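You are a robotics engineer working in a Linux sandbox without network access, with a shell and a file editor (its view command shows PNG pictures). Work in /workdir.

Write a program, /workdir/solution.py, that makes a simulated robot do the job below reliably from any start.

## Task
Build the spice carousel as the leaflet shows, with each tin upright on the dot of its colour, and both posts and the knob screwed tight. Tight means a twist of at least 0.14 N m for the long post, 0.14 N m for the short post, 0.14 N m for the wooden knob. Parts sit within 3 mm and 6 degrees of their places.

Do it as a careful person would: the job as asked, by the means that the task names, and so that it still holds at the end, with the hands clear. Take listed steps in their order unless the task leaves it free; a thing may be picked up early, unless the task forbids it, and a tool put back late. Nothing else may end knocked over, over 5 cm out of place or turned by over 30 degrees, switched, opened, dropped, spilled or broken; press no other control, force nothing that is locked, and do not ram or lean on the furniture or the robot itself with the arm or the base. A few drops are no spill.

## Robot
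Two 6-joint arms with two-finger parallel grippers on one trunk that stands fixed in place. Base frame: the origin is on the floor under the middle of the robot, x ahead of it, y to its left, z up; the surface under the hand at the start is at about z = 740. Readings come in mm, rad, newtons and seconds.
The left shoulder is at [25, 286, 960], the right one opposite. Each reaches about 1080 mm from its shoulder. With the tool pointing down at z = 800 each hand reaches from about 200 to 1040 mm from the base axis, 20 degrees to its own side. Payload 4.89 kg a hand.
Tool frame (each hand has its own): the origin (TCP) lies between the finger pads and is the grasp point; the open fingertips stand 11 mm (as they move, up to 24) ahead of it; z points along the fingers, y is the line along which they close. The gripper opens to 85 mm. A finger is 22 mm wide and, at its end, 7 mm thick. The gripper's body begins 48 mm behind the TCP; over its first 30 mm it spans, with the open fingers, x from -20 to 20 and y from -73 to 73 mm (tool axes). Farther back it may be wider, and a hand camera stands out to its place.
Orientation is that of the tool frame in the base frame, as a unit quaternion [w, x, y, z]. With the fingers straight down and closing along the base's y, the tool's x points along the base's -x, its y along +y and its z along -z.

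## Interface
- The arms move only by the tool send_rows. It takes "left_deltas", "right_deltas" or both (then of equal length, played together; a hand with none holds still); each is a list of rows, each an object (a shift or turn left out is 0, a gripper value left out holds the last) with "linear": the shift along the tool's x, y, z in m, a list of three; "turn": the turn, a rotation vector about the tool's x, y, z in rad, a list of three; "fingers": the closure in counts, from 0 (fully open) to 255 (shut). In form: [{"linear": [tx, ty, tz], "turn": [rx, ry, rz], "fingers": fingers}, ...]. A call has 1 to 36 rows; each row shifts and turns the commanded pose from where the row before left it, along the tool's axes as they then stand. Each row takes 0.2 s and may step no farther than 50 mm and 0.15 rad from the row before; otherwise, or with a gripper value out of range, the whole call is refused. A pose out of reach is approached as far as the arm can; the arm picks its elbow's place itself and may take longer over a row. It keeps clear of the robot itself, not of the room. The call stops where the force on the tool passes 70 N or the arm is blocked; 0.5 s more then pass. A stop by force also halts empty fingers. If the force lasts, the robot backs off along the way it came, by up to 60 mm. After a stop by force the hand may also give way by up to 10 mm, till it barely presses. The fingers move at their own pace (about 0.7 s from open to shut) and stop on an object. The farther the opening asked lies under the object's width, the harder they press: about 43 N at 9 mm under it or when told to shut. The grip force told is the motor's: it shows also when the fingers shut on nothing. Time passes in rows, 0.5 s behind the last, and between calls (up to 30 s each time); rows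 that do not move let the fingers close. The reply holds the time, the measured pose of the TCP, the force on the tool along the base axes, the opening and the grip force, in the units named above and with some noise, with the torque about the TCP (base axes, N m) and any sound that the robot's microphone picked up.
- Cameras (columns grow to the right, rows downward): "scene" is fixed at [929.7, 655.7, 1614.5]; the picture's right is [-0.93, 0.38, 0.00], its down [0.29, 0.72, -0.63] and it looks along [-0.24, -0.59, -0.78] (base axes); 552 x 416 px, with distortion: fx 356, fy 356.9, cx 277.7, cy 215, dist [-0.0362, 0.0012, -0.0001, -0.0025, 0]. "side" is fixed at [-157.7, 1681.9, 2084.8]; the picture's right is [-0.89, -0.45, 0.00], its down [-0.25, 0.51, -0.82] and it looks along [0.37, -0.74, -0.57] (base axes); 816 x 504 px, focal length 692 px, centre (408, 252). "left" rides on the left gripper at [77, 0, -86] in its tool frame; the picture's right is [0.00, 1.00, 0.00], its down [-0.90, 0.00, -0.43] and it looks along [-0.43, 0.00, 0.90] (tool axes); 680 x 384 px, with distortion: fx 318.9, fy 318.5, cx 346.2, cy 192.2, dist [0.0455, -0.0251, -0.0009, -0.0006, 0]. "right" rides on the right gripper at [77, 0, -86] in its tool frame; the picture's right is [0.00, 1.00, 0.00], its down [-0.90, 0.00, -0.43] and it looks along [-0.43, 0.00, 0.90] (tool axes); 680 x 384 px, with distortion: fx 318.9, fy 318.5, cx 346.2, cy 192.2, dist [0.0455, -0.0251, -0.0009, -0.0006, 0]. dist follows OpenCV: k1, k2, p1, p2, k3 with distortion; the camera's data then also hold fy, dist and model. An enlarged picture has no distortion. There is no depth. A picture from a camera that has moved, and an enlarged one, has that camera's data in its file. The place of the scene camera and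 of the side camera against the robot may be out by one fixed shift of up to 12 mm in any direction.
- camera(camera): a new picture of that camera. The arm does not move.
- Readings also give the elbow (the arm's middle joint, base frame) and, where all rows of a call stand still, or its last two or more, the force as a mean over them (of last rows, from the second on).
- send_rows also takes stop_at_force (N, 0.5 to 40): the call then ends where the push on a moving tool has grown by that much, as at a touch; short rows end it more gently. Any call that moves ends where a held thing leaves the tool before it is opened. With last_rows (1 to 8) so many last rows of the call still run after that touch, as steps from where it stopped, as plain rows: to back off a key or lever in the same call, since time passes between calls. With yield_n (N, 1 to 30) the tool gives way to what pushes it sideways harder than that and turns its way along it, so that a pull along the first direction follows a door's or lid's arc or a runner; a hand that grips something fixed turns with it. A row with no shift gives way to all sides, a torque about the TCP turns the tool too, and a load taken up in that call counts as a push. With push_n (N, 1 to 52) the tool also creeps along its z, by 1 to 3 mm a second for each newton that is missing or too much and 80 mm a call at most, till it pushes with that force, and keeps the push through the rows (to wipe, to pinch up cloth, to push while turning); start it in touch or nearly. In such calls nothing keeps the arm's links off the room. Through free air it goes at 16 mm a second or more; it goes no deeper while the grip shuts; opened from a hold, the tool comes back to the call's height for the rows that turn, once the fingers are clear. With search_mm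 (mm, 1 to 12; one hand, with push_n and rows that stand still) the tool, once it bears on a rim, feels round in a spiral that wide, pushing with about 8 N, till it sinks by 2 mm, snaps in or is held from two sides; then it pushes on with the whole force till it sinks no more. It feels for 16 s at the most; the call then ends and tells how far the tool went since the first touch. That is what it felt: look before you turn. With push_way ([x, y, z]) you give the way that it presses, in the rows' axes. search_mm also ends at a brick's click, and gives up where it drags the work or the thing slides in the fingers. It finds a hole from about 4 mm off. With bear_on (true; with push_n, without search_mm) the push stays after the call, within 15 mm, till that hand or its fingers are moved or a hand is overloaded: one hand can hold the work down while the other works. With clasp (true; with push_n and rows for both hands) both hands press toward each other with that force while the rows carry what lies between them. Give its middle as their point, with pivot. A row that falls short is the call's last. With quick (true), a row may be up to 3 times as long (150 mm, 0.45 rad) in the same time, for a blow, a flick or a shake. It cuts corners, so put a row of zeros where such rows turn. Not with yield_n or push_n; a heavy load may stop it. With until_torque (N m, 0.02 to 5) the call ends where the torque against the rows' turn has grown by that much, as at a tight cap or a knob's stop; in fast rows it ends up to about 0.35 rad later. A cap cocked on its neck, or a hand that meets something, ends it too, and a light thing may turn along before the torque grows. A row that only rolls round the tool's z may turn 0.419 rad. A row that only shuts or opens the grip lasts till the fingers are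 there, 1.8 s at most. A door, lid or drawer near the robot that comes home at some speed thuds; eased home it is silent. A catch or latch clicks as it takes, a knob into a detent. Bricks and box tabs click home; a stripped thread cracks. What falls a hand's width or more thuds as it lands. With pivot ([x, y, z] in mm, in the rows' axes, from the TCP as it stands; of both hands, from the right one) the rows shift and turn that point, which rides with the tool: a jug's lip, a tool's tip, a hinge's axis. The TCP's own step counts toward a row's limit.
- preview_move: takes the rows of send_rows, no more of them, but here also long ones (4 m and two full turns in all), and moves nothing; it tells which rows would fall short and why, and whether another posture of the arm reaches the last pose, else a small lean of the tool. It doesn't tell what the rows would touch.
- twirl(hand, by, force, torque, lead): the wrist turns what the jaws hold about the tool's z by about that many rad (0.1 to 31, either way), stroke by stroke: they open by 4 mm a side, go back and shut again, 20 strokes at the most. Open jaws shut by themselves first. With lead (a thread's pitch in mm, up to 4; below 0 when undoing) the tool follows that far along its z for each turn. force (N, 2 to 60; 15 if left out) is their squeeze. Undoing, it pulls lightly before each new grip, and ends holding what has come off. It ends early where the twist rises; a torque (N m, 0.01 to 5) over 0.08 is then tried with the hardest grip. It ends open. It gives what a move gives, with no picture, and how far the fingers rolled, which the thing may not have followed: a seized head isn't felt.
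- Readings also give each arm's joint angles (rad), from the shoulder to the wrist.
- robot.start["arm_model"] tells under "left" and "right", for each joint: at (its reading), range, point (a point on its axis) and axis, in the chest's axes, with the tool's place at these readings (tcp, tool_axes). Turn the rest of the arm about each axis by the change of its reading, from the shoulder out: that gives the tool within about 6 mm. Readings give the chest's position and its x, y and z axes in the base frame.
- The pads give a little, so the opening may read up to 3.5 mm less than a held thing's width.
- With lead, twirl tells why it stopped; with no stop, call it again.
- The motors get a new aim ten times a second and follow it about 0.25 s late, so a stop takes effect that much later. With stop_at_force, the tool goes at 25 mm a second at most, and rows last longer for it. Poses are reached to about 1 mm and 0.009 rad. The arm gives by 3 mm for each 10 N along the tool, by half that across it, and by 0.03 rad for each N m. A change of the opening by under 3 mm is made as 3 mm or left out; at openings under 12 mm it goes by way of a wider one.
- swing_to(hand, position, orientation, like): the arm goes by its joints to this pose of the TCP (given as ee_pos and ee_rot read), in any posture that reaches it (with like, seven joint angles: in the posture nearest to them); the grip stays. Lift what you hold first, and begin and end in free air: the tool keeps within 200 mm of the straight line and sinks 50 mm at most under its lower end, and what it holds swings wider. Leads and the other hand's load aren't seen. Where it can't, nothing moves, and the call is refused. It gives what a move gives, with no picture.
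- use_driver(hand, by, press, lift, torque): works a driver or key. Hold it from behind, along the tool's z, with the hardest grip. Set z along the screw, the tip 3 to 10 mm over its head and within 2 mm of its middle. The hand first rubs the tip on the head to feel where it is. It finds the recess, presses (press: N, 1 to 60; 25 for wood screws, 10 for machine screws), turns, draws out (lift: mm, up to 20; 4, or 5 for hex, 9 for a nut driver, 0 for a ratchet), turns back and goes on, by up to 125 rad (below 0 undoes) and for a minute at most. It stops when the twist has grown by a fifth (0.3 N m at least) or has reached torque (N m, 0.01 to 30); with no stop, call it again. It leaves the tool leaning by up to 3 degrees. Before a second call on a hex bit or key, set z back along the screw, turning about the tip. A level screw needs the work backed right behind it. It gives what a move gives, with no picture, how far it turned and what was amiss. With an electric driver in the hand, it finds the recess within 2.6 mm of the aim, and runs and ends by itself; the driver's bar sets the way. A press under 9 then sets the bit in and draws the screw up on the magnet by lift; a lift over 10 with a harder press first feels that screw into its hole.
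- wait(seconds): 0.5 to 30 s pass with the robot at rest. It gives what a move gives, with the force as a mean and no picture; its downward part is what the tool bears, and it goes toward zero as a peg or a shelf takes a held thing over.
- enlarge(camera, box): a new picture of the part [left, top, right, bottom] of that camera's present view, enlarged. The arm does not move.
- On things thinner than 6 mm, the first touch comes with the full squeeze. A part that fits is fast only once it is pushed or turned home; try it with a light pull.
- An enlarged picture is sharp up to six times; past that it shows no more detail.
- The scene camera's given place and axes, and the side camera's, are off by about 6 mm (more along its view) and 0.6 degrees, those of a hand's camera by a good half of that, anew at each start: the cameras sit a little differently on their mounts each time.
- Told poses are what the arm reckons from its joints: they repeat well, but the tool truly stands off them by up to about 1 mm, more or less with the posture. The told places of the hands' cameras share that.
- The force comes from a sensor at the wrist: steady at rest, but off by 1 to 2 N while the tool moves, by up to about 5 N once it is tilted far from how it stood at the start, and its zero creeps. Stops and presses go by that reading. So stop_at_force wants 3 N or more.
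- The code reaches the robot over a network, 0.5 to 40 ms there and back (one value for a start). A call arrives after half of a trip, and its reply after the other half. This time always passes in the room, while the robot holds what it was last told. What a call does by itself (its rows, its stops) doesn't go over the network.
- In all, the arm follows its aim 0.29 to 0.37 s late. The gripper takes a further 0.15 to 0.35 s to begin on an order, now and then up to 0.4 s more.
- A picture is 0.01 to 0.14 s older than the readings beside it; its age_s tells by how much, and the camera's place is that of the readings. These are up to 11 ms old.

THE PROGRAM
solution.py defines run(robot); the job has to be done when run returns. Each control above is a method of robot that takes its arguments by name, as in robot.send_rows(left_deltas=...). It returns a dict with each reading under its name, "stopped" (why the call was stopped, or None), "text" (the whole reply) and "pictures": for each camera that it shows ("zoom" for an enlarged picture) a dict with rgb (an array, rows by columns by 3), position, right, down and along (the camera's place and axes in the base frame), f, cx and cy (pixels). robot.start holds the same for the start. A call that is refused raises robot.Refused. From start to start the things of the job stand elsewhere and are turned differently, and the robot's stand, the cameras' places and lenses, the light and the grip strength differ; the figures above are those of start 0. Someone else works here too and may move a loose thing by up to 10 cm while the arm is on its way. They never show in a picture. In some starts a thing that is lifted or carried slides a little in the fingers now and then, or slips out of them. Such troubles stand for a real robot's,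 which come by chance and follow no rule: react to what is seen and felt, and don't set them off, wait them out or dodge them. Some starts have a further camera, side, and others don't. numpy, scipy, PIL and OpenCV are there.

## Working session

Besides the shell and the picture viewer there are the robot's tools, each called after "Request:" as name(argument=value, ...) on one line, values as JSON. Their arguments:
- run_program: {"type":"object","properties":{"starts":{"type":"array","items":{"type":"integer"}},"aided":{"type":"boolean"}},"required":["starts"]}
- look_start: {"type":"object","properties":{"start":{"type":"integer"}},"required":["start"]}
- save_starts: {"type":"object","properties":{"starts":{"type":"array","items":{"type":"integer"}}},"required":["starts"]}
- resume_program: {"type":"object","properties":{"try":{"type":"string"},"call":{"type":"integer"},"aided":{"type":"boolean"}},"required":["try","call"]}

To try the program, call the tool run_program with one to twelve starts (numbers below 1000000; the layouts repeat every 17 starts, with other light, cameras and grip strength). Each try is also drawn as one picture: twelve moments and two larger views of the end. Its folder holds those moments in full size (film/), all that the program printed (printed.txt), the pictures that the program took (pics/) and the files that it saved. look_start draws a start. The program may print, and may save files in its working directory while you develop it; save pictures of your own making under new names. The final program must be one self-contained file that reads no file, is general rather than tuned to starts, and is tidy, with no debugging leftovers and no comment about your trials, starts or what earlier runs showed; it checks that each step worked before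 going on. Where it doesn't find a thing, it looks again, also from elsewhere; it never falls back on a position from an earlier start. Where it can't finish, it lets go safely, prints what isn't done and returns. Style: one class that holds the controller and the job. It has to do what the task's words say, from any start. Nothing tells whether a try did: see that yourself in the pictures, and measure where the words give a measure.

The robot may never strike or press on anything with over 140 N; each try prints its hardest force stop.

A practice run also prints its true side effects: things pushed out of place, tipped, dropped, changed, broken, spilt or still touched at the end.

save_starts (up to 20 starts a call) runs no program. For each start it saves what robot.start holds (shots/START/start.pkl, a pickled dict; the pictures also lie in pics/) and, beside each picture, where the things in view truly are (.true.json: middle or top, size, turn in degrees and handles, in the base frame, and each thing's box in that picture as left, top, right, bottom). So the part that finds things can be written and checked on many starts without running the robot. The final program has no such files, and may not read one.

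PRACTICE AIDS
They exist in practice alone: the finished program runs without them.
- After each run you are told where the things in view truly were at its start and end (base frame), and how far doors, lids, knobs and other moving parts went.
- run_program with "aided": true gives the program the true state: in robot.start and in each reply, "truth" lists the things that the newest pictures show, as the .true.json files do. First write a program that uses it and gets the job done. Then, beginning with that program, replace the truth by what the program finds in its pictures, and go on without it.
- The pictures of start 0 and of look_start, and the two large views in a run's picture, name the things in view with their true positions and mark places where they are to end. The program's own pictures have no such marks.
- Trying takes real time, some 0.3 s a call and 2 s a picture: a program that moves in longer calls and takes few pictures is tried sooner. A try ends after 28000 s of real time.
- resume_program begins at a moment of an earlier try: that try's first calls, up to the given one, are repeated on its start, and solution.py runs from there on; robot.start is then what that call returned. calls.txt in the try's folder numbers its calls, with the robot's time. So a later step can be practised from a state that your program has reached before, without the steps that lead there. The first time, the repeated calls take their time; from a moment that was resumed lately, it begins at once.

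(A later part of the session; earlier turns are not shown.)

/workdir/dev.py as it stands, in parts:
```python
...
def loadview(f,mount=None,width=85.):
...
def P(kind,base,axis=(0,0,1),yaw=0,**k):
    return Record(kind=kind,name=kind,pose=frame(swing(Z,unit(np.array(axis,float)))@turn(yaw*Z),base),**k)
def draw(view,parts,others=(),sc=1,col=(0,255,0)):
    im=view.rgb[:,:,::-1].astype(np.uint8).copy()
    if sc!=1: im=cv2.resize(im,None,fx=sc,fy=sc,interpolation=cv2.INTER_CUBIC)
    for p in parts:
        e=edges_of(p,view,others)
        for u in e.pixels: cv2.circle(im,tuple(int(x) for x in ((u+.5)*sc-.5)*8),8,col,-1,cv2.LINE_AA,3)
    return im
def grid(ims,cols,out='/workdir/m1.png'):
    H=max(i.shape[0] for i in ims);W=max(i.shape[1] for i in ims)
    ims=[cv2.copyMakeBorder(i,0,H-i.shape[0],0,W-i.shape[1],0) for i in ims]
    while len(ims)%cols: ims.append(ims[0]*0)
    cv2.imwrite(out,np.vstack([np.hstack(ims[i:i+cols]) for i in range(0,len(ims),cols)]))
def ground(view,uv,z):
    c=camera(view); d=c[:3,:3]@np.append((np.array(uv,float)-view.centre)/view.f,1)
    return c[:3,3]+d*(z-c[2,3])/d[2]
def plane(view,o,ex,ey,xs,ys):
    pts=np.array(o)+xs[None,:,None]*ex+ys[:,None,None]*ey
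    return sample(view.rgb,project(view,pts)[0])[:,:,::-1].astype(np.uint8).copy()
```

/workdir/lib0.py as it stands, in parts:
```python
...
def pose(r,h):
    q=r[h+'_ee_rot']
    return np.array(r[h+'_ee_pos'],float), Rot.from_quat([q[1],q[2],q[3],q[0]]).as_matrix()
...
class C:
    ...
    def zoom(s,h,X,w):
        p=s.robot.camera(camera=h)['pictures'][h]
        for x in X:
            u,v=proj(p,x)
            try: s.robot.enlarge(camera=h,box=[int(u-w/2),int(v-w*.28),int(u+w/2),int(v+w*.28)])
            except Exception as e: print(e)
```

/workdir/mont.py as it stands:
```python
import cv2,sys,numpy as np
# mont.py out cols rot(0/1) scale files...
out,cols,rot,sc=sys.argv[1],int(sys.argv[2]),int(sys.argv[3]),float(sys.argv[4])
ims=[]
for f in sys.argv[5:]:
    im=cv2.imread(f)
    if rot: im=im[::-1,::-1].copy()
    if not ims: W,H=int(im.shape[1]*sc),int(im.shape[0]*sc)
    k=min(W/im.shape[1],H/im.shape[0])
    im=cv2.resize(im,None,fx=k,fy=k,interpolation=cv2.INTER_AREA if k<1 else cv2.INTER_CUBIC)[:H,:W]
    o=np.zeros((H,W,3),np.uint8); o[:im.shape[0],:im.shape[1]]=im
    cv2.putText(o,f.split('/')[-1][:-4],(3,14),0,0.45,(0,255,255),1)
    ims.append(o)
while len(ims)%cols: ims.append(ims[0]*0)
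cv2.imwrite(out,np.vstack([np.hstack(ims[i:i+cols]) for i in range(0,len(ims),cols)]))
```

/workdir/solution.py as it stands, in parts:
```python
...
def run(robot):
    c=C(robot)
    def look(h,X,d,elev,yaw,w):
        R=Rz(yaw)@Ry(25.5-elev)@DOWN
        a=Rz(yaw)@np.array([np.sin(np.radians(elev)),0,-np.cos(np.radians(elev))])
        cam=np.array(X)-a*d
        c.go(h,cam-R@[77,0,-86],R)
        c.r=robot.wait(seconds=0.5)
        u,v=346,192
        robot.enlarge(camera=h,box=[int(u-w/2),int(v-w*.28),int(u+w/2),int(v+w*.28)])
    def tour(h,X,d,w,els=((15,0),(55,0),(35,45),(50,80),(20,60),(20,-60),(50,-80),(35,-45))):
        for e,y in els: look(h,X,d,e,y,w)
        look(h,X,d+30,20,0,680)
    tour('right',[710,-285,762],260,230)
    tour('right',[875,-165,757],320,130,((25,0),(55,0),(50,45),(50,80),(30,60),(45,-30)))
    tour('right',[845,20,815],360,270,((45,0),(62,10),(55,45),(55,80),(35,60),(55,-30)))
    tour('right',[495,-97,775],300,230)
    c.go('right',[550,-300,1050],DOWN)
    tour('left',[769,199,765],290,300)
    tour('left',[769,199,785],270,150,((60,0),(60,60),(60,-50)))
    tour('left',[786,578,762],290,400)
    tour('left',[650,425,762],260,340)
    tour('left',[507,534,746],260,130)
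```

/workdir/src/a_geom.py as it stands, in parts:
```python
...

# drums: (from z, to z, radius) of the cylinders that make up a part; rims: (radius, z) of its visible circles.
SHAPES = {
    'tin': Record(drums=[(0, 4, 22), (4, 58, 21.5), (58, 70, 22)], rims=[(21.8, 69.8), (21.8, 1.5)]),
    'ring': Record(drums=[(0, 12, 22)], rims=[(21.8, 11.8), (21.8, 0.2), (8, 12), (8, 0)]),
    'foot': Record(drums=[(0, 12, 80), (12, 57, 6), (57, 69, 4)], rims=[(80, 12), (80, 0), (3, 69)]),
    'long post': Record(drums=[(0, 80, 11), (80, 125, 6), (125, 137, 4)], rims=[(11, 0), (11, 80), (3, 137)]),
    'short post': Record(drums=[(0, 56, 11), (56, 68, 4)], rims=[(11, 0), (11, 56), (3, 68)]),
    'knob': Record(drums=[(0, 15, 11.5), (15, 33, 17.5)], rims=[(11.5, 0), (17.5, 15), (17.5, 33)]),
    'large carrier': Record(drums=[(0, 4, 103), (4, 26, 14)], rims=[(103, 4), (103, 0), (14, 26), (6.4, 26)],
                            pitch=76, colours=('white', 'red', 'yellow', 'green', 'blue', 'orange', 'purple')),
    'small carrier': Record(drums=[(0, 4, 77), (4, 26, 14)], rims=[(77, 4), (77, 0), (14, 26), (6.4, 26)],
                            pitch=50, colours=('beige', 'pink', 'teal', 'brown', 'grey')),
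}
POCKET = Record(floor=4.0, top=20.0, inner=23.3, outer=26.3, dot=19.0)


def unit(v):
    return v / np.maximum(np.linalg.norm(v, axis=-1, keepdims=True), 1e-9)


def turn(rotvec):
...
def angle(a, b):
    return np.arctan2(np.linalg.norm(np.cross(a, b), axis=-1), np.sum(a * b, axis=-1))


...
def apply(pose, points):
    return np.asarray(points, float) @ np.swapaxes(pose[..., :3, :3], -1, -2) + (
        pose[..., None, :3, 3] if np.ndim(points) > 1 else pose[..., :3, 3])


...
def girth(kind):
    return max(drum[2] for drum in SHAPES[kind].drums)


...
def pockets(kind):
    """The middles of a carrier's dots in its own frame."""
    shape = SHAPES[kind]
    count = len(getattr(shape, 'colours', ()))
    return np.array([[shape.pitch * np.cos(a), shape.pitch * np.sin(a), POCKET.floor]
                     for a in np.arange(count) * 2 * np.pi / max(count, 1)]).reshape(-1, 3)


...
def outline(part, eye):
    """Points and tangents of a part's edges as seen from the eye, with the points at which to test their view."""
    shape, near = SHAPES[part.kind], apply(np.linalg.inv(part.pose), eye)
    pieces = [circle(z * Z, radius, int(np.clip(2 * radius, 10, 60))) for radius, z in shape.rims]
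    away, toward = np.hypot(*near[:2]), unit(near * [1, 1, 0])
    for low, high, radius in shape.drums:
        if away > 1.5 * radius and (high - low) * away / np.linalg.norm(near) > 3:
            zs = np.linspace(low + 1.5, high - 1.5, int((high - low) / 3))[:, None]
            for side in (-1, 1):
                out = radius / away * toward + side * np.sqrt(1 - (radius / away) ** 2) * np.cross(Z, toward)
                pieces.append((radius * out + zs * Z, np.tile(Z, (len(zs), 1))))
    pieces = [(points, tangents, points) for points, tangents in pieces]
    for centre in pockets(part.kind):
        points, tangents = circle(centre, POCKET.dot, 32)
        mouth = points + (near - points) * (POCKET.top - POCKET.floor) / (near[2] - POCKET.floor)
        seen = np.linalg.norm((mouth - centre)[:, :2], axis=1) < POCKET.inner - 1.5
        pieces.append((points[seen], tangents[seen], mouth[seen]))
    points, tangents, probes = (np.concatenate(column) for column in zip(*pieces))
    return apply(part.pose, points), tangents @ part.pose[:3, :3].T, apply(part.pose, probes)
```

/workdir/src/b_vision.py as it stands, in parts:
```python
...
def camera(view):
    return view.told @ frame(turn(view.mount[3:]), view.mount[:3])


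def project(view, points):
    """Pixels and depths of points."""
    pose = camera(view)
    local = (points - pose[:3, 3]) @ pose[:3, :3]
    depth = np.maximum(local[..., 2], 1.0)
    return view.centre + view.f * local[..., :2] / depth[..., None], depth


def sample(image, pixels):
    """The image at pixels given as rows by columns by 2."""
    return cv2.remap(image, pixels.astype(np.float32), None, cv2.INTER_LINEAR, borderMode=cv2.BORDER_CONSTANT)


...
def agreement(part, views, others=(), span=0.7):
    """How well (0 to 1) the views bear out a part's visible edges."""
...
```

Request:
run_program(starts=[1])

```text
start 1: the program crashed; ended at 30 s after 27 calls; force stops 0; side effects: none; picture: runs/007_start1/film.png
truly, at the start (base frame, mm): carousel foot middle [769.0, 199.0, 775.0], turned -152.0 degrees; bearing ring middle [797.0, 389.0, 755.0], turned 85.0 degrees; red spice tin middle [495.0, -97.0, 775.0], turned -46.0 degrees; yellow spice tin middle [608.0, 31.0, 784.0], turned -90.0 degrees; green spice tin middle [756.0, 31.0, 784.0], turned -90.0 degrees; blue spice tin middle [470.0, -189.0, 775.0], turned 176.0 degrees; orange spice tin middle [756.0, -117.0, 784.0], turned -90.0 degrees; purple spice tin middle [756.0, -43.0, 784.0], turned -90.0 degrees; white spice tin middle [684.0, -290.0, 762.0], turned -175.0 degrees; large carrier middle [786.0, 578.0, 762.0], turned -90.0 degrees; bearing ring middle [507.0, 534.0, 746.0], turned -169.0 degrees; pink spice tin middle [682.0, -117.0, 784.0], turned -90.0 degrees; teal spice tin middle [689.0, 43.0, 784.0], turned 100.0 degrees; brown spice tin middle [500.0, -15.0, 775.0], turned 24.0 degrees; grey spice tin middle [682.0, -43.0, 784.0], turned -90.0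 degrees; beige spice tin middle [756.0, -191.0, 784.0], turned -90.0 degrees
truly, at the end (base frame, mm): carousel foot middle [769.0, 199.0, 775.0], turned -152.0 degrees; bearing ring middle [797.0, 389.0, 755.0], turned 85.0 degrees; red spice tin middle [495.0, -97.0, 775.0], turned -46.0 degrees; yellow spice tin middle [608.0, 31.0, 784.0], turned -90.0 degrees; green spice tin middle [756.0, 31.0, 784.0], turned -90.0 degrees; blue spice tin middle [470.0, -189.0, 775.0], turned 176.0 degrees; orange spice tin middle [756.0, -117.0, 784.0], turned -90.0 degrees; purple spice tin middle [756.0, -43.0, 784.0], turned -90.0 degrees; white spice tin middle [684.0, -290.0, 762.0], turned -175.0 degrees; large carrier middle [786.0, 578.0, 762.0], turned -90.0 degrees; bearing ring middle [507.0, 534.0, 746.0], turned -169.0 degrees; pink spice tin middle [682.0, -117.0, 784.0], turned -90.0 degrees; teal spice tin middle [689.0, 43.0, 784.0], turned 100.0 degrees; brown spice tin middle [500.0, -15.0, 775.0], turned 24.0 degrees; grey spice tin middle [682.0, -43.0, 784.0], turned -90.0 degrees; beige spice tin middle [756.0, -191.0, 784.0], turned -90.0 degrees
Traceback (most recent call last):
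  File "solution.py", line 49, in run
    tour('right',[710,-285,762],260,230)
    ~~~~^^^^^^^^^^^^^^^^^^^^^^^^^^^^^^^^
  File "solution.py", line 48, in tour
    look(h,X,d+30,20,0,680)
    ~~~~^^^^^^^^^^^^^^^^^^^
  File "solution.py", line 45, in look
    robot.enlarge(camera=h,box=[int(u-w/2),int(v-w*.28),int(u+w/2),int(v+w*.28)])
    ~~~~~~~~~~~~~^^^^^^^^^^^^^^^^^^^^^^^^^^^^^^^^^^^^^^^^^^^^^^^^^^^^^^^^^^^^^^^^
Refused: 686 is not a number from 0 to 680
```

```bash
cd /workdir; sed -i 's/u,v=346,192/u,v=340,192/; s/\[650,425,762\]/[640,440,762]/' solution.py
```

```text
(no output)
```

Request:
run_program(starts=[1])

```text
start 1: the program ran to its end; ended at 240 s after 217 calls; force stops 0; side effects: none; picture: runs/008_start1/film.png
truly, at the start (base frame, mm): carousel foot middle [769.0, 199.0, 775.0], turned -152.0 degrees; bearing ring middle [797.0, 389.0, 755.0], turned 85.0 degrees; red spice tin middle [495.0, -97.0, 775.0], turned -46.0 degrees; yellow spice tin middle [608.0, 31.0, 784.0], turned -90.0 degrees; green spice tin middle [756.0, 31.0, 784.0], turned -90.0 degrees; blue spice tin middle [470.0, -189.0, 775.0], turned 176.0 degrees; orange spice tin middle [756.0, -117.0, 784.0], turned -90.0 degrees; purple spice tin middle [756.0, -43.0, 784.0], turned -90.0 degrees; white spice tin middle [684.0, -290.0, 762.0], turned -175.0 degrees; large carrier middle [786.0, 578.0, 762.0], turned -90.0 degrees; bearing ring middle [507.0, 534.0, 746.0], turned -169.0 degrees; pink spice tin middle [682.0, -117.0, 784.0], turned -90.0 degrees; teal spice tin middle [689.0, 43.0, 784.0], turned 100.0 degrees; brown spice tin middle [500.0, -15.0, 775.0], turned 24.0 degrees; grey spice tin middle [682.0, -43.0, 784.0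], turned -90.0 degrees; beige spice tin middle [756.0, -191.0, 784.0], turned -90.0 degrees
truly, at the end (base frame, mm): carousel foot middle [769.0, 199.0, 775.0], turned -152.0 degrees; bearing ring middle [797.0, 389.0, 755.0], turned 85.0 degrees; red spice tin middle [495.0, -97.0, 775.0], turned -46.0 degrees; yellow spice tin middle [608.0, 31.0, 784.0], turned -90.0 degrees; green spice tin middle [756.0, 31.0, 784.0], turned -90.0 degrees; blue spice tin middle [470.0, -189.0, 775.0], turned 176.0 degrees; orange spice tin middle [756.0, -117.0, 784.0], turned -90.0 degrees; purple spice tin middle [756.0, -43.0, 784.0], turned -90.0 degrees; white spice tin middle [684.0, -290.0, 762.0], turned -175.0 degrees; large carrier middle [786.0, 578.0, 762.0], turned -90.0 degrees; bearing ring middle [507.0, 534.0, 746.0], turned -169.0 degrees; pink spice tin middle [682.0, -117.0, 784.0], turned -90.0 degrees; teal spice tin middle [689.0, 43.0, 784.0], turned 100.0 degrees; brown spice tin middle [500.0, -15.0, 775.0], turned 24.0 degrees; grey spice tin middle [682.0, -43.0, 784.0], turned -90.0 degrees; beige spice tin middle [756.0, -191.0, 784.0], turned -90.0 degrees
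```

```bash
cd /workdir; python3 mont.py m1.png 8 1 0.28 runs/008_start1/pics/*zoom.png; ls runs/008_start1/pics/*zoom.png | wc -l
```

```text
72
```

View /workdir/m1.png

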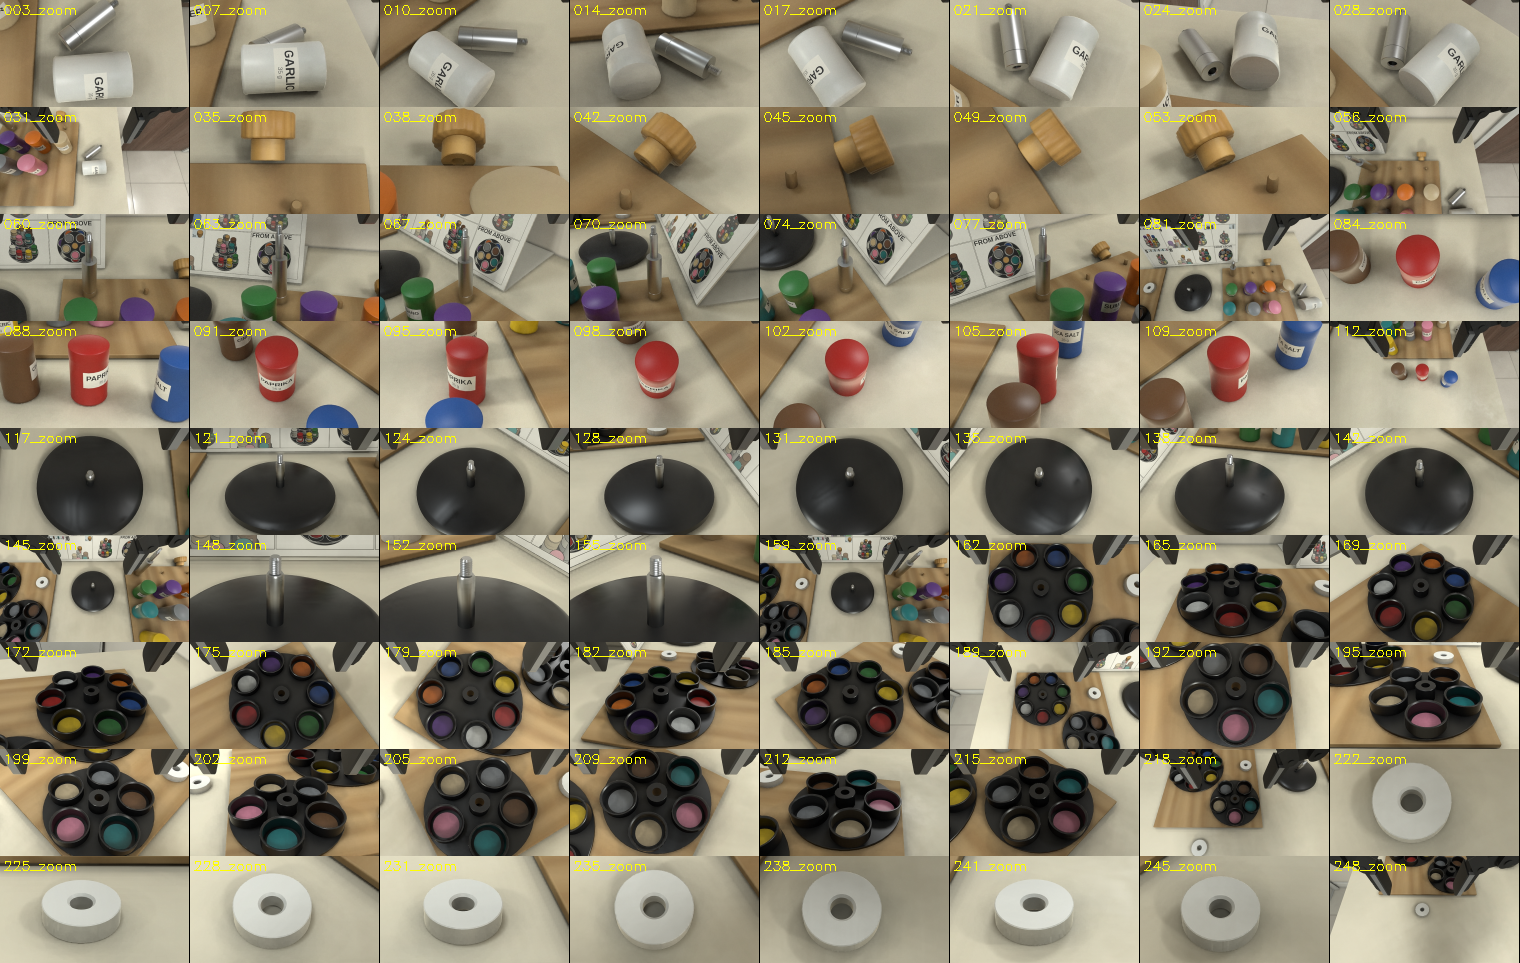

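```bash
cd /workdir; cat > dims.py <<'E'
from dev import *
from scipy import ndimage as ni
D='runs/008_start1/pics/'
mr=np.zeros(6); ml=np.zeros(6)
V={int(os.path.basename(f)[:3]):loadview(f,mr if int(os.path.basename(f)[:3])<115 else ml) for f in sorted(glob.glob(D+'*zoom.png'))}
vs=lambda a,b:[v for k,v in V.items() if a<=k<=b]
LW=[10,10,10,.2,.2,.2]; SP=[6,5,4,3,2,2,1.5,1,1,.7,.5,.5]
def hough(part,views,rs,zs,centres=((0,0,0),),n=12):
    H=np.zeros((len(zs),len(rs)))
    a=np.arange(48)*2*np.pi/48; out=np.stack([np.cos(a),np.sin(a),0*a],1); tan=np.cross(Z,out)
    for c in centres:
      L=np.array(c)*[1,1,0]+rs[None,:,None,None]*out+zs[:,None,None,None]*Z
      W=apply(part.pose,L.reshape(-1,3)).reshape(-1,48,3)
      for v in views:
        px=project(v,W)[0]; t=unit(project(v,W+.1*tan@part.pose[:3,:3].T)[0]-px)
        du,dv=sample(v.du,px),sample(v.dv,px)
        ac=np.linalg.norm(t[...,1:]*du-t[...,:1]*dv,axis=2); al=np.linalg.norm(t[...,:1]*du+t[...,1:]*dv,axis=2)
        H+=np.sqrt(np.maximum(ac-2*al,0)).mean(1).reshape(H.shape)
    H/=len(views)*len(centres)
    pk=np.argwhere((H==ni.maximum_filter(H,7)))
    pk=sorted(pk,key=lambda p:-H[tuple(p)])[:n]
    return ' '.join('(r%.1f z%.1f %.2f)'%(rs[j],zs[i],H[i,j]) for i,j in pk)
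def sil(part,views,zs,r0):
    out=[]
    for z in zs:
        acc=0; rs=np.arange(r0-3,r0+3,.05)
        for v in views:
            near=apply(np.linalg.inv(part.pose),camera(v)[:3,3]); away=np.hypot(*near[:2]); tw=unit(near*[1,1,0])
            if away/np.linalg.norm(near)<.5: continue
            for s in(-1,1):
                o=r0/away*tw+s*np.sqrt(1-(r0/away)**2)*np.cross(Z,tw)
                px=project(v,apply(part.pose,rs[:,None]*o+z*Z))[0][None]
                acc=acc+np.sqrt(np.linalg.norm(np.concatenate([sample(v.du,px),sample(v.dv,px)],2),axis=2)[0])
        out.append('%g:%.2f'%(z,rs[np.argmax(acc)]))
    return ' '.join(out)
def show(p,views): print(p.kind,p.pose[:3,3],p.pose[:3,2].round(3),'agree %.2f'%agreement(p,views))
if __name__=='__main__':
    ring=P('ring',(507,534,740)); foot=P('foot',(769,199,740))
    big=P('large carrier',(786,578,749),yaw=np.pi-2*np.pi/7)
    fit([ring,foot],vs(117,142)+vs(222,245),SP,LW,mount=ml); print('ml',ml*[1,1,1,57,57,57])
    show(ring,vs(222,245)); show(foot,vs(117,156))
    A=np.arange
    print(hough(ring,vs(222,245),A(5,24,.1),A(-2,14,.1)))
    print(hough(foot,vs(117,142),A(76,82,.1),A(-2,20,.1),n=5)); print(hough(foot,vs(117,156),A(2,8,.1),A(5,72,.1),n=8))
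    print(sil(foot,vs(148,156),A(16,70,2),5))
    fit([big],vs(162,185),SP,LW); show(big,vs(162,185))
    small=P('small carrier',(637,438,749),yaw=np.pi-2*np.pi/5)
    fit([small],vs(192,215),[12,10,8]+SP,LW); show(small,vs(192,215))
    for c,w in((big,vs(162,185)),(small,vs(192,215))):
        R=girth(c.kind)
        print(' plate',hough(c,w,A(R-5,R+4,.1),A(-2,8,.1),n=3)); print(' hub',hough(c,w,A(5,17,.1),A(0,30,.1),n=5)); print(' pocket',hough(c,w,A(16,29,.15),A(0,25,.15),pockets(c.kind)[:3],n=7))
    red=P('tin',(495,-97,740)); wh=P('tin',(681,-255,762),(.08,-1,0))
    fit([red,wh],vs(3,28)+vs(84,109),SP,LW,mount=mr); print('mr',mr*[1,1,1,57,57,57]); show(red,vs(84,109)); show(wh,vs(3,28))
    print(hough(red,vs(84,109),A(17,24,.1),A(-2,73,.1),n=6));print(hough(wh,vs(3,28),A(17,24,.1),A(-2,73,.1),n=6)); print(sil(red,vs(84,109),A(1,70,2),21.5))
    sp=P('short post',(720.5,-262.3,752),(.65,-.76,0)); fit([sp],vs(3,28),SP[3:],LW,others=[wh]); show(sp,vs(3,28))
    print(hough(sp,vs(3,28),A(2,14,.1),A(-4,74,.1),n=9)); print(sil(sp,vs(3,28),A(2,56,8),11),sil(sp,vs(3,28),A(58,74,2),4))
    a,b=ground(V[35],(679-270*2.5-5+0,0),757),0
    kn=P('knob',(873,-165,758),(1,0,0)); fit([kn],vs(35,53),[10,8]+SP,[20,20,2,.2,.02,.2]); show(kn,vs(35,53))
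    print(hough(kn,vs(35,53),A(3,20,.1),A(-4,37,.1),n=9));print(sil(kn,vs(35,53),A(2,15,4),11.5),sil(kn,vs(35,53),A(16,34,4),17.5))
    lp=P('long post',(845,20,749)); fit([lp],vs(60,77),[12,10,8]+SP,[20,20,.1,.001,.001,.1]); show(lp,vs(60,77))
    print(hough(lp,vs(60,77),A(2,14,.1),A(-4,150,.2),n=9));print(sil(lp,vs(60,77),A(4,80,12),11),sil(lp,vs(60,77),A(82,146,3),5))
    grid([draw(V[k],[p],sc=.75) for k,p in((169,big),(199,small),(42,kn),(63,lp),(124,foot),(10,sp))],3)
E
python3 dims.py
```

```text
ml [ 0.34  1.27 -1.79  0.05 -0.37 -0.13]
ring [507.17 535.46 739.62] [-0.02  0.    1.  ] agree 0.87
foot [769.6  199.19 739.9 ] [-0.  0.  1.] agree 0.75
(r6.4 z10.7 5.17) (r7.9 z12.2 3.16) (r21.9 z11.7 2.99) (r21.9 z-0.3 1.28) (r22.0 z0.8 1.25) (r6.5 z1.4 1.23) (r7.0 z-0.4 1.02) (r5.9 z13.8 1.00) (r5.8 z5.1 0.96) (r23.8 z1.9 0.94) (r5.0 z2.6 0.92) (r23.5 z7.0 0.78)
(r80.0 z12.1 5.49) (r76.4 z6.8 0.51) (r76.0 z10.2 0.48) (r76.0 z8.8 0.44) (r78.2 z2.0 0.43)Traceback (most recent call last):
  File "/workdir/dims.py", line 44, in <module>
    print(hough(foot,vs(117,142),A(76,82,.1),A(-2,20,.1),n=5)); print(hough(foot,vs(117,156),A(2,8,.1),A(5,72,.1),n=8))
                                                                      ~~~~~^^^^^^^^^^^^^^^^^^^^^^^^^^^^^^^^^^^^^^^^^^^
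  File "/workdir/dims.py", line 16, in hough
    du,dv=sample(v.du,px),sample(v.dv,px)
          ~~~~~~^^^^^^^^^
  File "/workdir/src/b_vision.py", line 29, in sample
    return cv2.remap(image, pixels.astype(np.float32), None, cv2.INTER_LINEAR, borderMode=cv2.BORDER_CONSTANT)
           ~~~~~~~~~^^^^^^^^^^^^^^^^^^^^^^^^^^^^^^^^^^^^^^^^^^^^^^^^^^^^^^^^^^^^^^^^^^^^^^^^^^^^^^^^^^^^^^^^^^
cv2.error: OpenCV(4.12.0) /io/opencv/modules/imgproc/src/imgwarp.cpp:1713: error: (-215:Assertion failed) dst.cols < SHRT_MAX && dst.rows < SHRT_MAX && src.cols < SHRT_MAX && src.rows < SHRT_MAX in function 'remap'
```

View /workdir/m1.png

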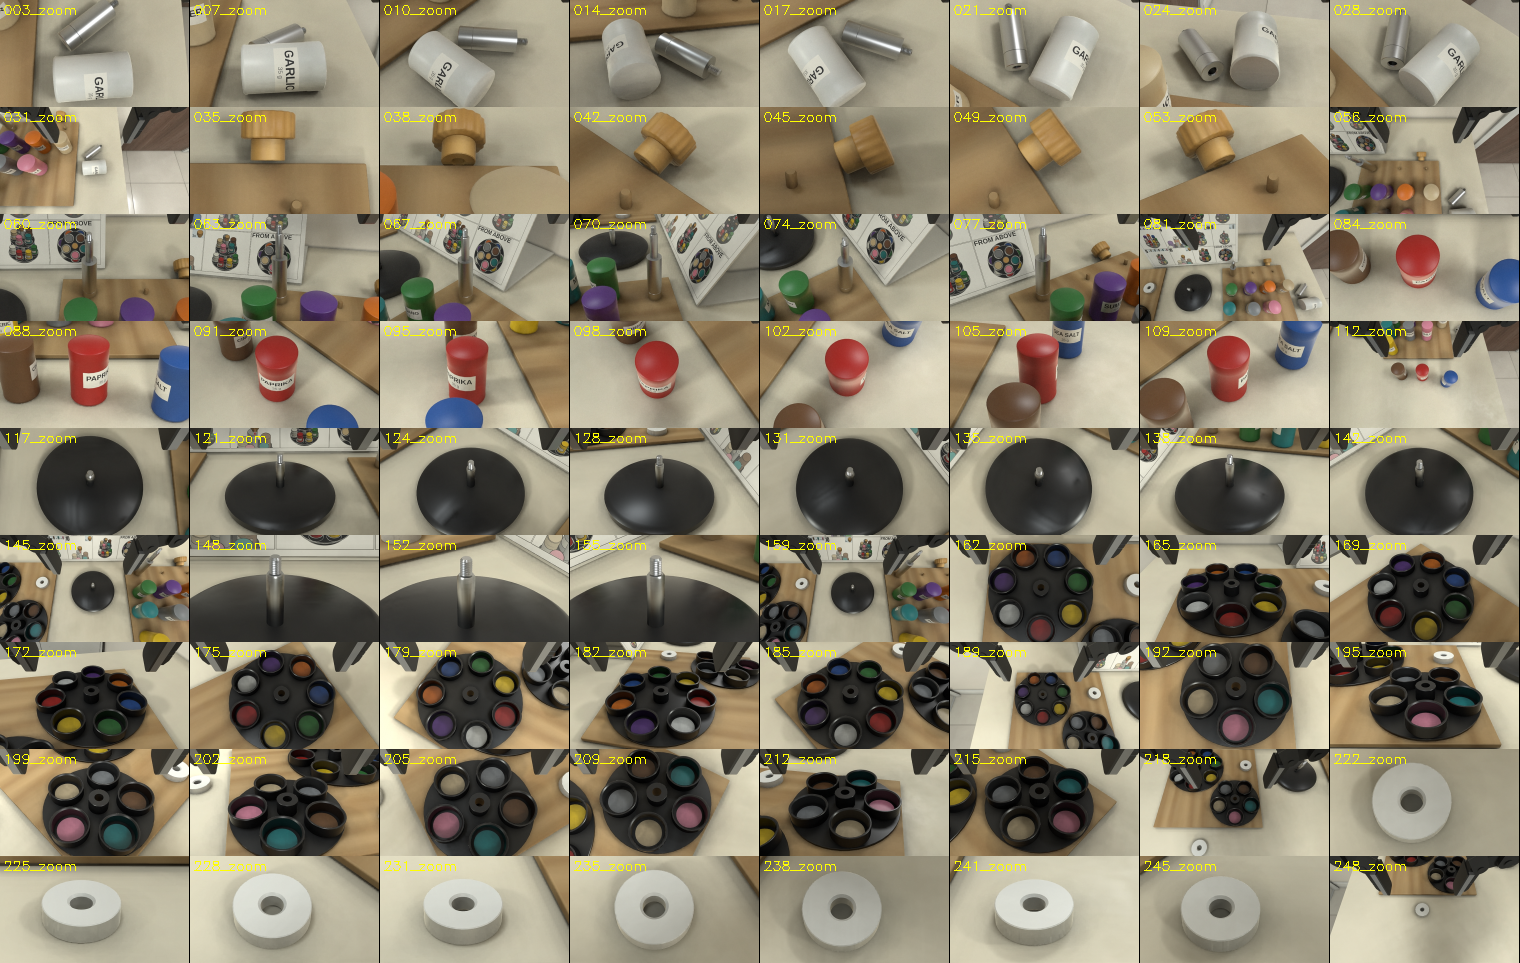

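```bash
cd /workdir; python3 - <<'E'
s=open('dims.py').read()
s=s.replace("def hough(","_s=sample\ndef sample(im,px): return np.concatenate([_s(im,px[i:i+30000]) for i in range(0,len(px),30000)])\ndef hough(",1)
open('dims.py','w').write(s)
E
python3 dims.py 2>&1 | tail -n +6
```

```text
(r3.9 z68.4 2.64) (r3.0 z69.8 2.32) (r6.0 z56.0 2.04) (r4.0 z58.2 1.97) (r4.9 z57.7 1.97) (r6.0 z53.0 1.86) (r6.1 z54.5 1.80) (r4.0 z56.8 1.76)
16:5.25 18:5.95 20:6.00 22:6.00 24:6.00 26:6.05 28:6.05 30:6.05 32:6.05 34:6.05 36:6.10 38:5.45 40:5.50 42:5.80 44:5.85 46:5.95 48:6.00 50:6.10 52:6.10 54:6.05 56:3.30 58:5.10 60:3.85 62:3.85 64:3.80 66:3.85 68:3.85
large carrier [786.95 578.75 748.75] [0.01 0.   1.  ] agree 0.71
small carrier [643.75 434.9  754.1 ] [-0.1   0.    0.99] agree 0.32
 plate (r103.2 z3.4 3.16) (r103.7 z2.2 3.08) (r105.4 z7.4 1.51)
 hub (r6.3 z26.0 5.43) (r15.0 z25.3 3.38) (r15.1 z4.6 2.41) (r5.0 z18.6 1.40) (r8.4 z29.9 1.25)
 pocket (r18.8 z4.6 4.31) (r26.6 z20.1 3.66) (r23.6 z18.8 3.62) (r25.4 z21.4 3.23) (r26.6 z2.5 2.17) (r25.3 z0.0 2.09) (r26.0 z0.0 2.06)
 plate (r77.5 z3.7 1.52) (r79.4 z6.5 1.51) (r78.5 z7.8 1.42)
 hub (r7.1 z21.1 1.09) (r12.8 z25.7 1.05) (r9.6 z2.0 1.00) (r9.1 z0.0 0.96) (r9.2 z0.8 0.94)
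 pocket (r19.3 z3.4 2.18) (r23.9 z22.2 1.73) (r24.7 z21.6 1.70) (r22.9 z22.3 1.70) (r27.1 z19.5 1.63) (r23.3 z19.3 1.63) (r21.7 z20.6 1.63)
mr [-3.13  0.39  4.93  0.74  0.13 -0.23]
tin [495.72 -98.47 738.41] [-0.  0.  1.] agree 0.76
tin [ 681.23 -255.26  760.35] [ 0.08 -1.    0.02] agree 0.74
(r21.9 z69.4 4.39) (r21.9 z2.5 2.43) (r21.8 z27.8 1.85) (r21.6 z47.7 1.49) (r20.8 z59.1 1.12) (r20.5 z57.2 1.07)
(r21.7 z1.5 2.29) (r21.8 z69.9 1.28) (r21.7 z44.1 1.07) (r21.6 z37.0 1.02) (r21.7 z47.8 0.86) (r17.8 z-1.0 0.82)
1:21.75 3:21.85 5:21.75 7:21.65 9:21.55 11:21.50 13:21.45 15:21.40 17:21.55 19:21.45 21:21.45 23:21.35 25:21.55 27:21.60 29:21.65 31:21.55 33:21.35 35:21.25 37:21.30 39:21.50 41:21.65 43:21.70 45:21.50 47:21.45 49:21.60 51:21.60 53:21.55 55:21.75 57:21.90 59:21.90 61:21.80 63:21.75 65:21.80 67:21.80 69:21.90
short post [ 720.39 -262.28  751.78] [ 0.65 -0.76 -0.01] agree 0.46
(r4.2 z0.9 2.36) (r11.1 z0.0 2.00) (r5.3 z-0.2 1.80) (r2.0 z-0.8 1.37) (r2.0 z71.8 1.32) (r8.2 z-2.2 1.11) (r2.0 z60.3 1.09) (r9.3 z-1.5 1.07) (r11.4 z14.4 1.07)
2:11.15 10:11.35 18:11.30 26:11.35 34:11.30 42:11.30 50:12.55 58:1.00 60:1.00 62:2.35 64:2.40 66:2.45 68:2.70 70:2.75 72:1.55
knob [ 873.12 -163.16  750.05] [0.94 0.01 0.34] agree 0.57
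(r10.5 z0.0 1.90) (r3.1 z-1.3 1.84) (r4.1 z-1.2 1.73) (r6.1 z-1.0 1.71) (r6.5 z-1.6 1.61) (r11.9 z14.2 1.59) (r18.3 z32.4 1.56) (r12.3 z-1.4 1.34) (r8.6 z-1.6 1.30)
2:11.65 6:11.70 10:12.00 14:11.90 16:18.55 20:18.65 24:18.65 28:18.60 32:18.50
long post [838.56  18.55 748.99] [ 0. -0.  1.] agree 0.42
(r11.8 z80.0 2.12) (r2.0 z117.2 1.54) (r3.6 z119.4 1.39) (r3.2 z119.2 1.38) (r4.0 z130.0 1.38) (r4.9 z118.8 1.35) (r2.8 z131.0 1.34) (r2.0 z118.6 1.33) (r2.0 z115.4 1.22)
4:9.15 16:11.90 28:11.85 40:11.95 52:11.75 64:11.85 76:11.85 82:5.85 85:7.70 88:6.00 91:6.05 94:6.05 97:5.95 100:6.00 103:6.00 106:5.95 109:5.90 112:5.95 115:5.95 118:2.00 121:4.20 124:3.95 127:3.95 130:3.90 133:5.90 136:4.25 139:4.75 142:6.50 145:2.00
```

```bash
cd /workdir; python3 - <<'E'
import re
s=open('src/a_geom.py').read()
a=s.index("# drums:"); b=s.index("\n\n\ndef unit")
s=s[:a]+'''# drums: (from z, to z, radius) of the cylinders that make up a part; rims: (radius, z) of its visible circles.
SHAPES = {
    'tin': Record(drums=[(0, 7, 21.9), (7, 56, 21.5), (56, 70, 21.9)], rims=[(21.9, 69.5), (21.9, 2.2)]),
    'ring': Record(drums=[(0, 12, 22)], rims=[(21.9, 11.7), (21.9, 0.4), (6.4, 10.5), (6.4, 1.5)]),
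    'foot': Record(drums=[(0, 12, 80), (12, 18, 66), (18, 57, 6), (57, 69, 3.9)], rims=[(80, 12), (3.2, 69)]),
    'long post': Record(drums=[(0, 80, 12), (80, 119, 6), (119, 131, 3.9)], rims=[(11.9, 0.2), (11.9, 79.8), (3.2, 131)]),
    'short post': Record(drums=[(0, 60, 12), (60, 72, 3.9)], rims=[(11.9, 0.2), (11.9, 59.8), (3.2, 72)]),
    'knob': Record(drums=[(0, 16, 12), (16, 34, 18.6)], rims=[(11.9, 0.3), (18.6, 16.3), (18.5, 33.6)]),
    'large carrier': Record(drums=[(0, 4, 103), (4, 26, 15)], rims=[(103, 3.5), (15, 25.5), (6.3, 26)],
                            pitch=76, colours=('white', 'red', 'yellow', 'green', 'blue', 'orange', 'purple')),
    'small carrier': Record(drums=[(0, 4, 77), (4, 26, 15)], rims=[(77, 3.5), (15, 25.5), (6.3, 26)],
                            pitch=50, colours=('beige', 'pink', 'teal', 'brown', 'grey')),
}
POCKET = Record(floor=4.3, top=20.5, inner=23.5, outer=26.6, dot=18.9)'''+s[b:]
s=s.replace('''    pieces = [(points, tangents, points) for points, tangents in pieces]
''','''    pieces = [(points, tangents, points) for points, tangents in pieces]
    if part.kind == 'ring':
        pieces[2:4] = [(points, tangents, points + lift * Z) for (points, tangents, _), lift in zip(pieces[2:4], (1.5, -1.5))]
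''')
open('src/a_geom.py','w').write(s)
E
cat > t1.py <<'E'
from dims import *
A=np.arange
ring=P('ring',(507,534,740)); foot=P('foot',(769,199,740))
big=P('large carrier',(786,578,749),yaw=np.pi-2*np.pi/7)
fit([ring,foot,big],vs(117,142)+vs(222,245)+vs(162,185),SP,LW,mount=ml); print('ml',ml*[1,1,1,57,57,57]); show(ring,vs(222,245)); show(foot,vs(117,156)); show(big,vs(162,185))
# dots by colour
def dots(c,w):
    out=[]
    for q in pockets(c.kind):
        SHAPES['dot']=Record(drums=[(0,.1,1)],rims=[],pitch=0,colours=('a',))
        d=P('dot',apply(c.pose,q*[1,1,0])); fit([d],w,[6,4,3,2,1,.5,.5],[10,10,5,1e-4,1e-4,1e-4]); out.append(d.pose[:3,3])
    out=np.array(out); m=out.mean(0); print(m,np.linalg.norm((out-m)[:,:2],axis=1),out[:,2]); return m,out
dots(big,vs(162,185))
small=P('small carrier',(638,430,749),yaw=np.pi-2*np.pi/5)
v=V[192]; m=ground(v,(679-(1237-1140)/.28,383-(687-642)/.28),775); print(m); small.pose[:2,3]=m[:2]
m,o=dots(small,vs(192,215)); small.pose[:3,3]=m; m,o=dots(small,vs(192,215))
small=P('small carrier',m,yaw=np.arctan2(*(o[0]-m)[1::-1]))
print(hough(small,vs(192,215),A(70,84,.1),A(-2,8,.1),n=3),hough(small,vs(192,215),A(5,17,.1),A(0,30,.1),n=4))
red=P('tin',(495,-97,740)); wh=P('tin',(681,-255,762),(.08,-1,0))
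sp=P('short post',(720.5,-262.3,752),(.65,-.76,0))
kn=P('knob',(873,-163.5,751),(.94,0,.34));lp=P('long post',(838.5,18.5,749))
fit([red,wh],vs(3,28)+vs(84,109),SP,LW,mount=mr);
fit([red,wh,sp,kn,lp],vs(3,109),SP[4:],LW,mount=mr,others=[red,wh]); print('mr',mr*[1,1,1,57,57,57])
for p,w in((red,vs(84,109)),(wh,vs(3,28)),(sp,vs(3,28)),(kn,vs(35,53)),(lp,vs(60,77))): show(p,w)
print(hough(sp,vs(3,28),A(10,13,.1),A(-4,74,.1),n=5),hough(sp,vs(3,28),A(2,6,.1),A(64,78,.1),n=3)); print(sil(sp,vs(3,28),A(2,60,8),11),sil(sp,vs(3,28),A(62,76,2),5))
print(hough(kn,vs(35,53),A(10,20,.1),A(-4,37,.1),n=7));print(sil(kn,vs(35,53),A(2,15,4),11.5),sil(kn,vs(35,53),A(16,34,4),17.5))
print(hough(lp,vs(60,77),A(10,14,.1),A(-4,90,.2),n=4),hough(lp,vs(60,77),A(2,7,.1),A(110,140,.2),n=4))
grid([draw(V[k],[p],sc=.65) for k,p in((169,big),(199,small),(42,kn),(63,lp),(124,foot),(10,sp))],3)
E
python3 t1.py
```

```text
ml [ 0.1   1.18 -2.31  0.02 -0.31 -0.17]
ring [507.17 535.48 739.73] [-0.01  0.    1.  ] agree 0.89
foot [769.57 199.23 740.14] [-0.  0.  1.] agree 0.77
large carrier [786.76 578.74 748.94] [ 0. -0.  1.] agree 0.78
[786.71 578.74 749.29] [75.23 75.22 75.21 75.24 75.26 75.24 75.22] [749.32 749.29 749.32 749.25 749.3  749.32 749.24]
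[648.57 432.08 775.  ]
[649.6  432.77 749.09] [55.2  55.19 55.16 55.18 55.19] [749.02 749.08 749.13 749.12 749.08]
[649.6  432.77 749.09] [55.2  55.19 55.16 55.18 55.19] [749.02 749.08 749.13 749.12 749.08]
(r83.1 z3.3 3.43) (r74.0 z3.7 0.97) (r78.4 z0.5 0.73) (r6.4 z25.8 5.67) (r15.0 z25.2 4.83) (r15.2 z5.0 2.20) (r16.3 z29.5 1.23)
mr [-3.18  1.11  3.94  0.91  0.13 -0.23]
tin [495.45 -98.59 738.42] [0. 0. 1.] agree 0.78
tin [ 681.11 -254.83  760.25] [ 0.08 -1.    0.03] agree 0.69
short post [ 720.03 -262.41  751.17] [ 0.65 -0.76  0.  ] agree 0.64
knob [ 873.09 -163.    748.48] [ 0.92 -0.    0.39] agree 0.63
long post [838.86  18.09 748.55] [-0.  0.  1.] agree 0.56
(r11.3 z0.2 1.93) (r12.0 z0.7 1.82) (r11.8 z59.7 1.38) (r12.0 z14.4 1.13) (r11.8 z15.2 1.12) (r3.2 z71.2 1.54) (r2.0 z71.9 1.43) (r4.0 z70.2 1.31)
2:11.90 10:11.90 18:11.85 26:11.85 34:11.80 42:11.80 50:11.85 58:11.75 62:3.65 64:3.15 66:3.40 68:3.65 70:3.60 72:2.55 74:2.00
(r11.3 z1.0 2.58) (r17.7 z33.8 1.73) (r12.2 z15.4 1.54) (r15.7 z34.0 1.49) (r10.1 z-1.6 1.37) (r11.2 z-1.7 1.24) (r17.9 z16.0 1.19)
2:11.90 6:11.95 10:11.95 14:12.00 16:18.20 20:18.75 24:18.75 28:18.70 32:18.75
(r11.9 z80.2 2.20) (r13.8 z-2.0 0.99) (r11.8 z-4.0 0.96) (r12.1 z13.6 0.89) (r2.0 z117.4 1.52) (r3.4 z119.6 1.42) (r3.9 z130.4 1.38) (r4.9 z119.2 1.38)
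```

```bash
cd /workdir; python3 - <<'E'
s=open('src/a_geom.py').read()
s=s.replace("[(0, 16, 12), (16, 34, 18.6)], rims=[(11.9, 0.3), (18.6, 16.3), (18.5, 33.6)]","[(0, 15, 12), (15, 33, 18.6)], rims=[(11.6, 0.2), (18.3, 15.3), (18.2, 32.7)]")
s=s.replace("pitch=76,","pitch=75.2,").replace("pitch=50,","pitch=55.2,").replace("(0, 4, 77)","(0, 4, 83.2)").replace("[(77, 3.5)","[(83.2, 3.4)").replace("(0, 4, 103)","(0, 4, 103.2)").replace("[(103, 3.5)","[(103.2, 3.4)").replace("floor=4.3","floor=4.4").replace("(15, 25.5), (6.3, 26)","(15, 25.3), (6.35, 26)")
s=s.replace("(11.9, 0.2), (11.9, 59.8), (3.2, 72)","(11.7, 0.3), (11.9, 59.8), (3.2, 71.7)")
open('src/a_geom.py','w').write(s)
E
cat > t2.py <<'E'
from dev import *
mr=np.array([-3.18,1.11,3.94,.91/57.3,.13/57.3,-.23/57.3]); ml=np.array([.1,1.18,-2.31,.02/57.3,-.31/57.3,-.17/57.3])
D='runs/008_start1/pics/'
# leaflet plane from SIFT
vs=[loadview(D+k+'_zoom',m) for k,m in(('060',mr),('077',mr),('063',mr),('081',mr),('145',ml),('067',mr),('074',mr),('070',mr))]
sift=cv2.SIFT_create(); K=[sift.detectAndCompute(cv2.cvtColor(v.rgb.astype(np.uint8),cv2.COLOR_RGB2GRAY),None) for v in vs]
pts=[]
for i in range(len(vs)):
  for j in range(i):
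    for m,n in cv2.BFMatcher().knnMatch(K[i][1],K[j][1],k=2):
        if m.distance<.7*n.distance:
            o=[camera(vs[k])[:3,3] for k in(i,j)]; d=[unit(ground(vs[i],K[i][0][m.queryIdx].pt,0)-o[0]),unit(ground(vs[j],K[j][0][m.trainIdx].pt,0)-o[1])]
            t=np.linalg.lstsq(np.column_stack([d[0],-d[1]]),o[1]-o[0],rcond=None)[0]; a,b=o[0]+t[0]*d[0],o[1]+t[1]*d[1]
            if np.linalg.norm(a-b)<1 and angle(*d)>.25 and a[0]>890 and a[2]>755 and a[1]>0: pts.append(a)
pts=np.array(pts); w=np.ones(len(pts),bool)
for th in(30,10,4,2):
    c=np.linalg.lstsq(np.column_stack([np.ones(len(pts)),pts[:,1],pts[:,2]-740])[w],pts[w,0],rcond=None)[0]; w=abs(pts[:,0]-c[0]-c[1]*pts[:,1]-c[2]*(pts[:,2]-740))<th
print(c,w.sum(),np.degrees(np.arctan(c[2])))
a=plane(loadview('sv/s1_1',ml),(0,0,749),-Y,-X,np.arange(-750,-250,1.),np.arange(-1000,-500,1.))
b=plane(loadview('sv/s1_9',mr),(0,0,749),-Y,-X,np.arange(-150,350,1.),np.arange(-1000,-500,1.))
v=loadview('runs/003_start0/pics/002_left')
up=unit(np.array([c[2],0,1]))
l=plane(v,(c[0]+50,0,740),-Y,-up,np.arange(-270,230,1.),np.arange(-400,100,1.))
grid([a,b,l],3)
E
python3 t2.py
```

```text
[903.06  -0.     0.57] 651 29.826492137785756
```

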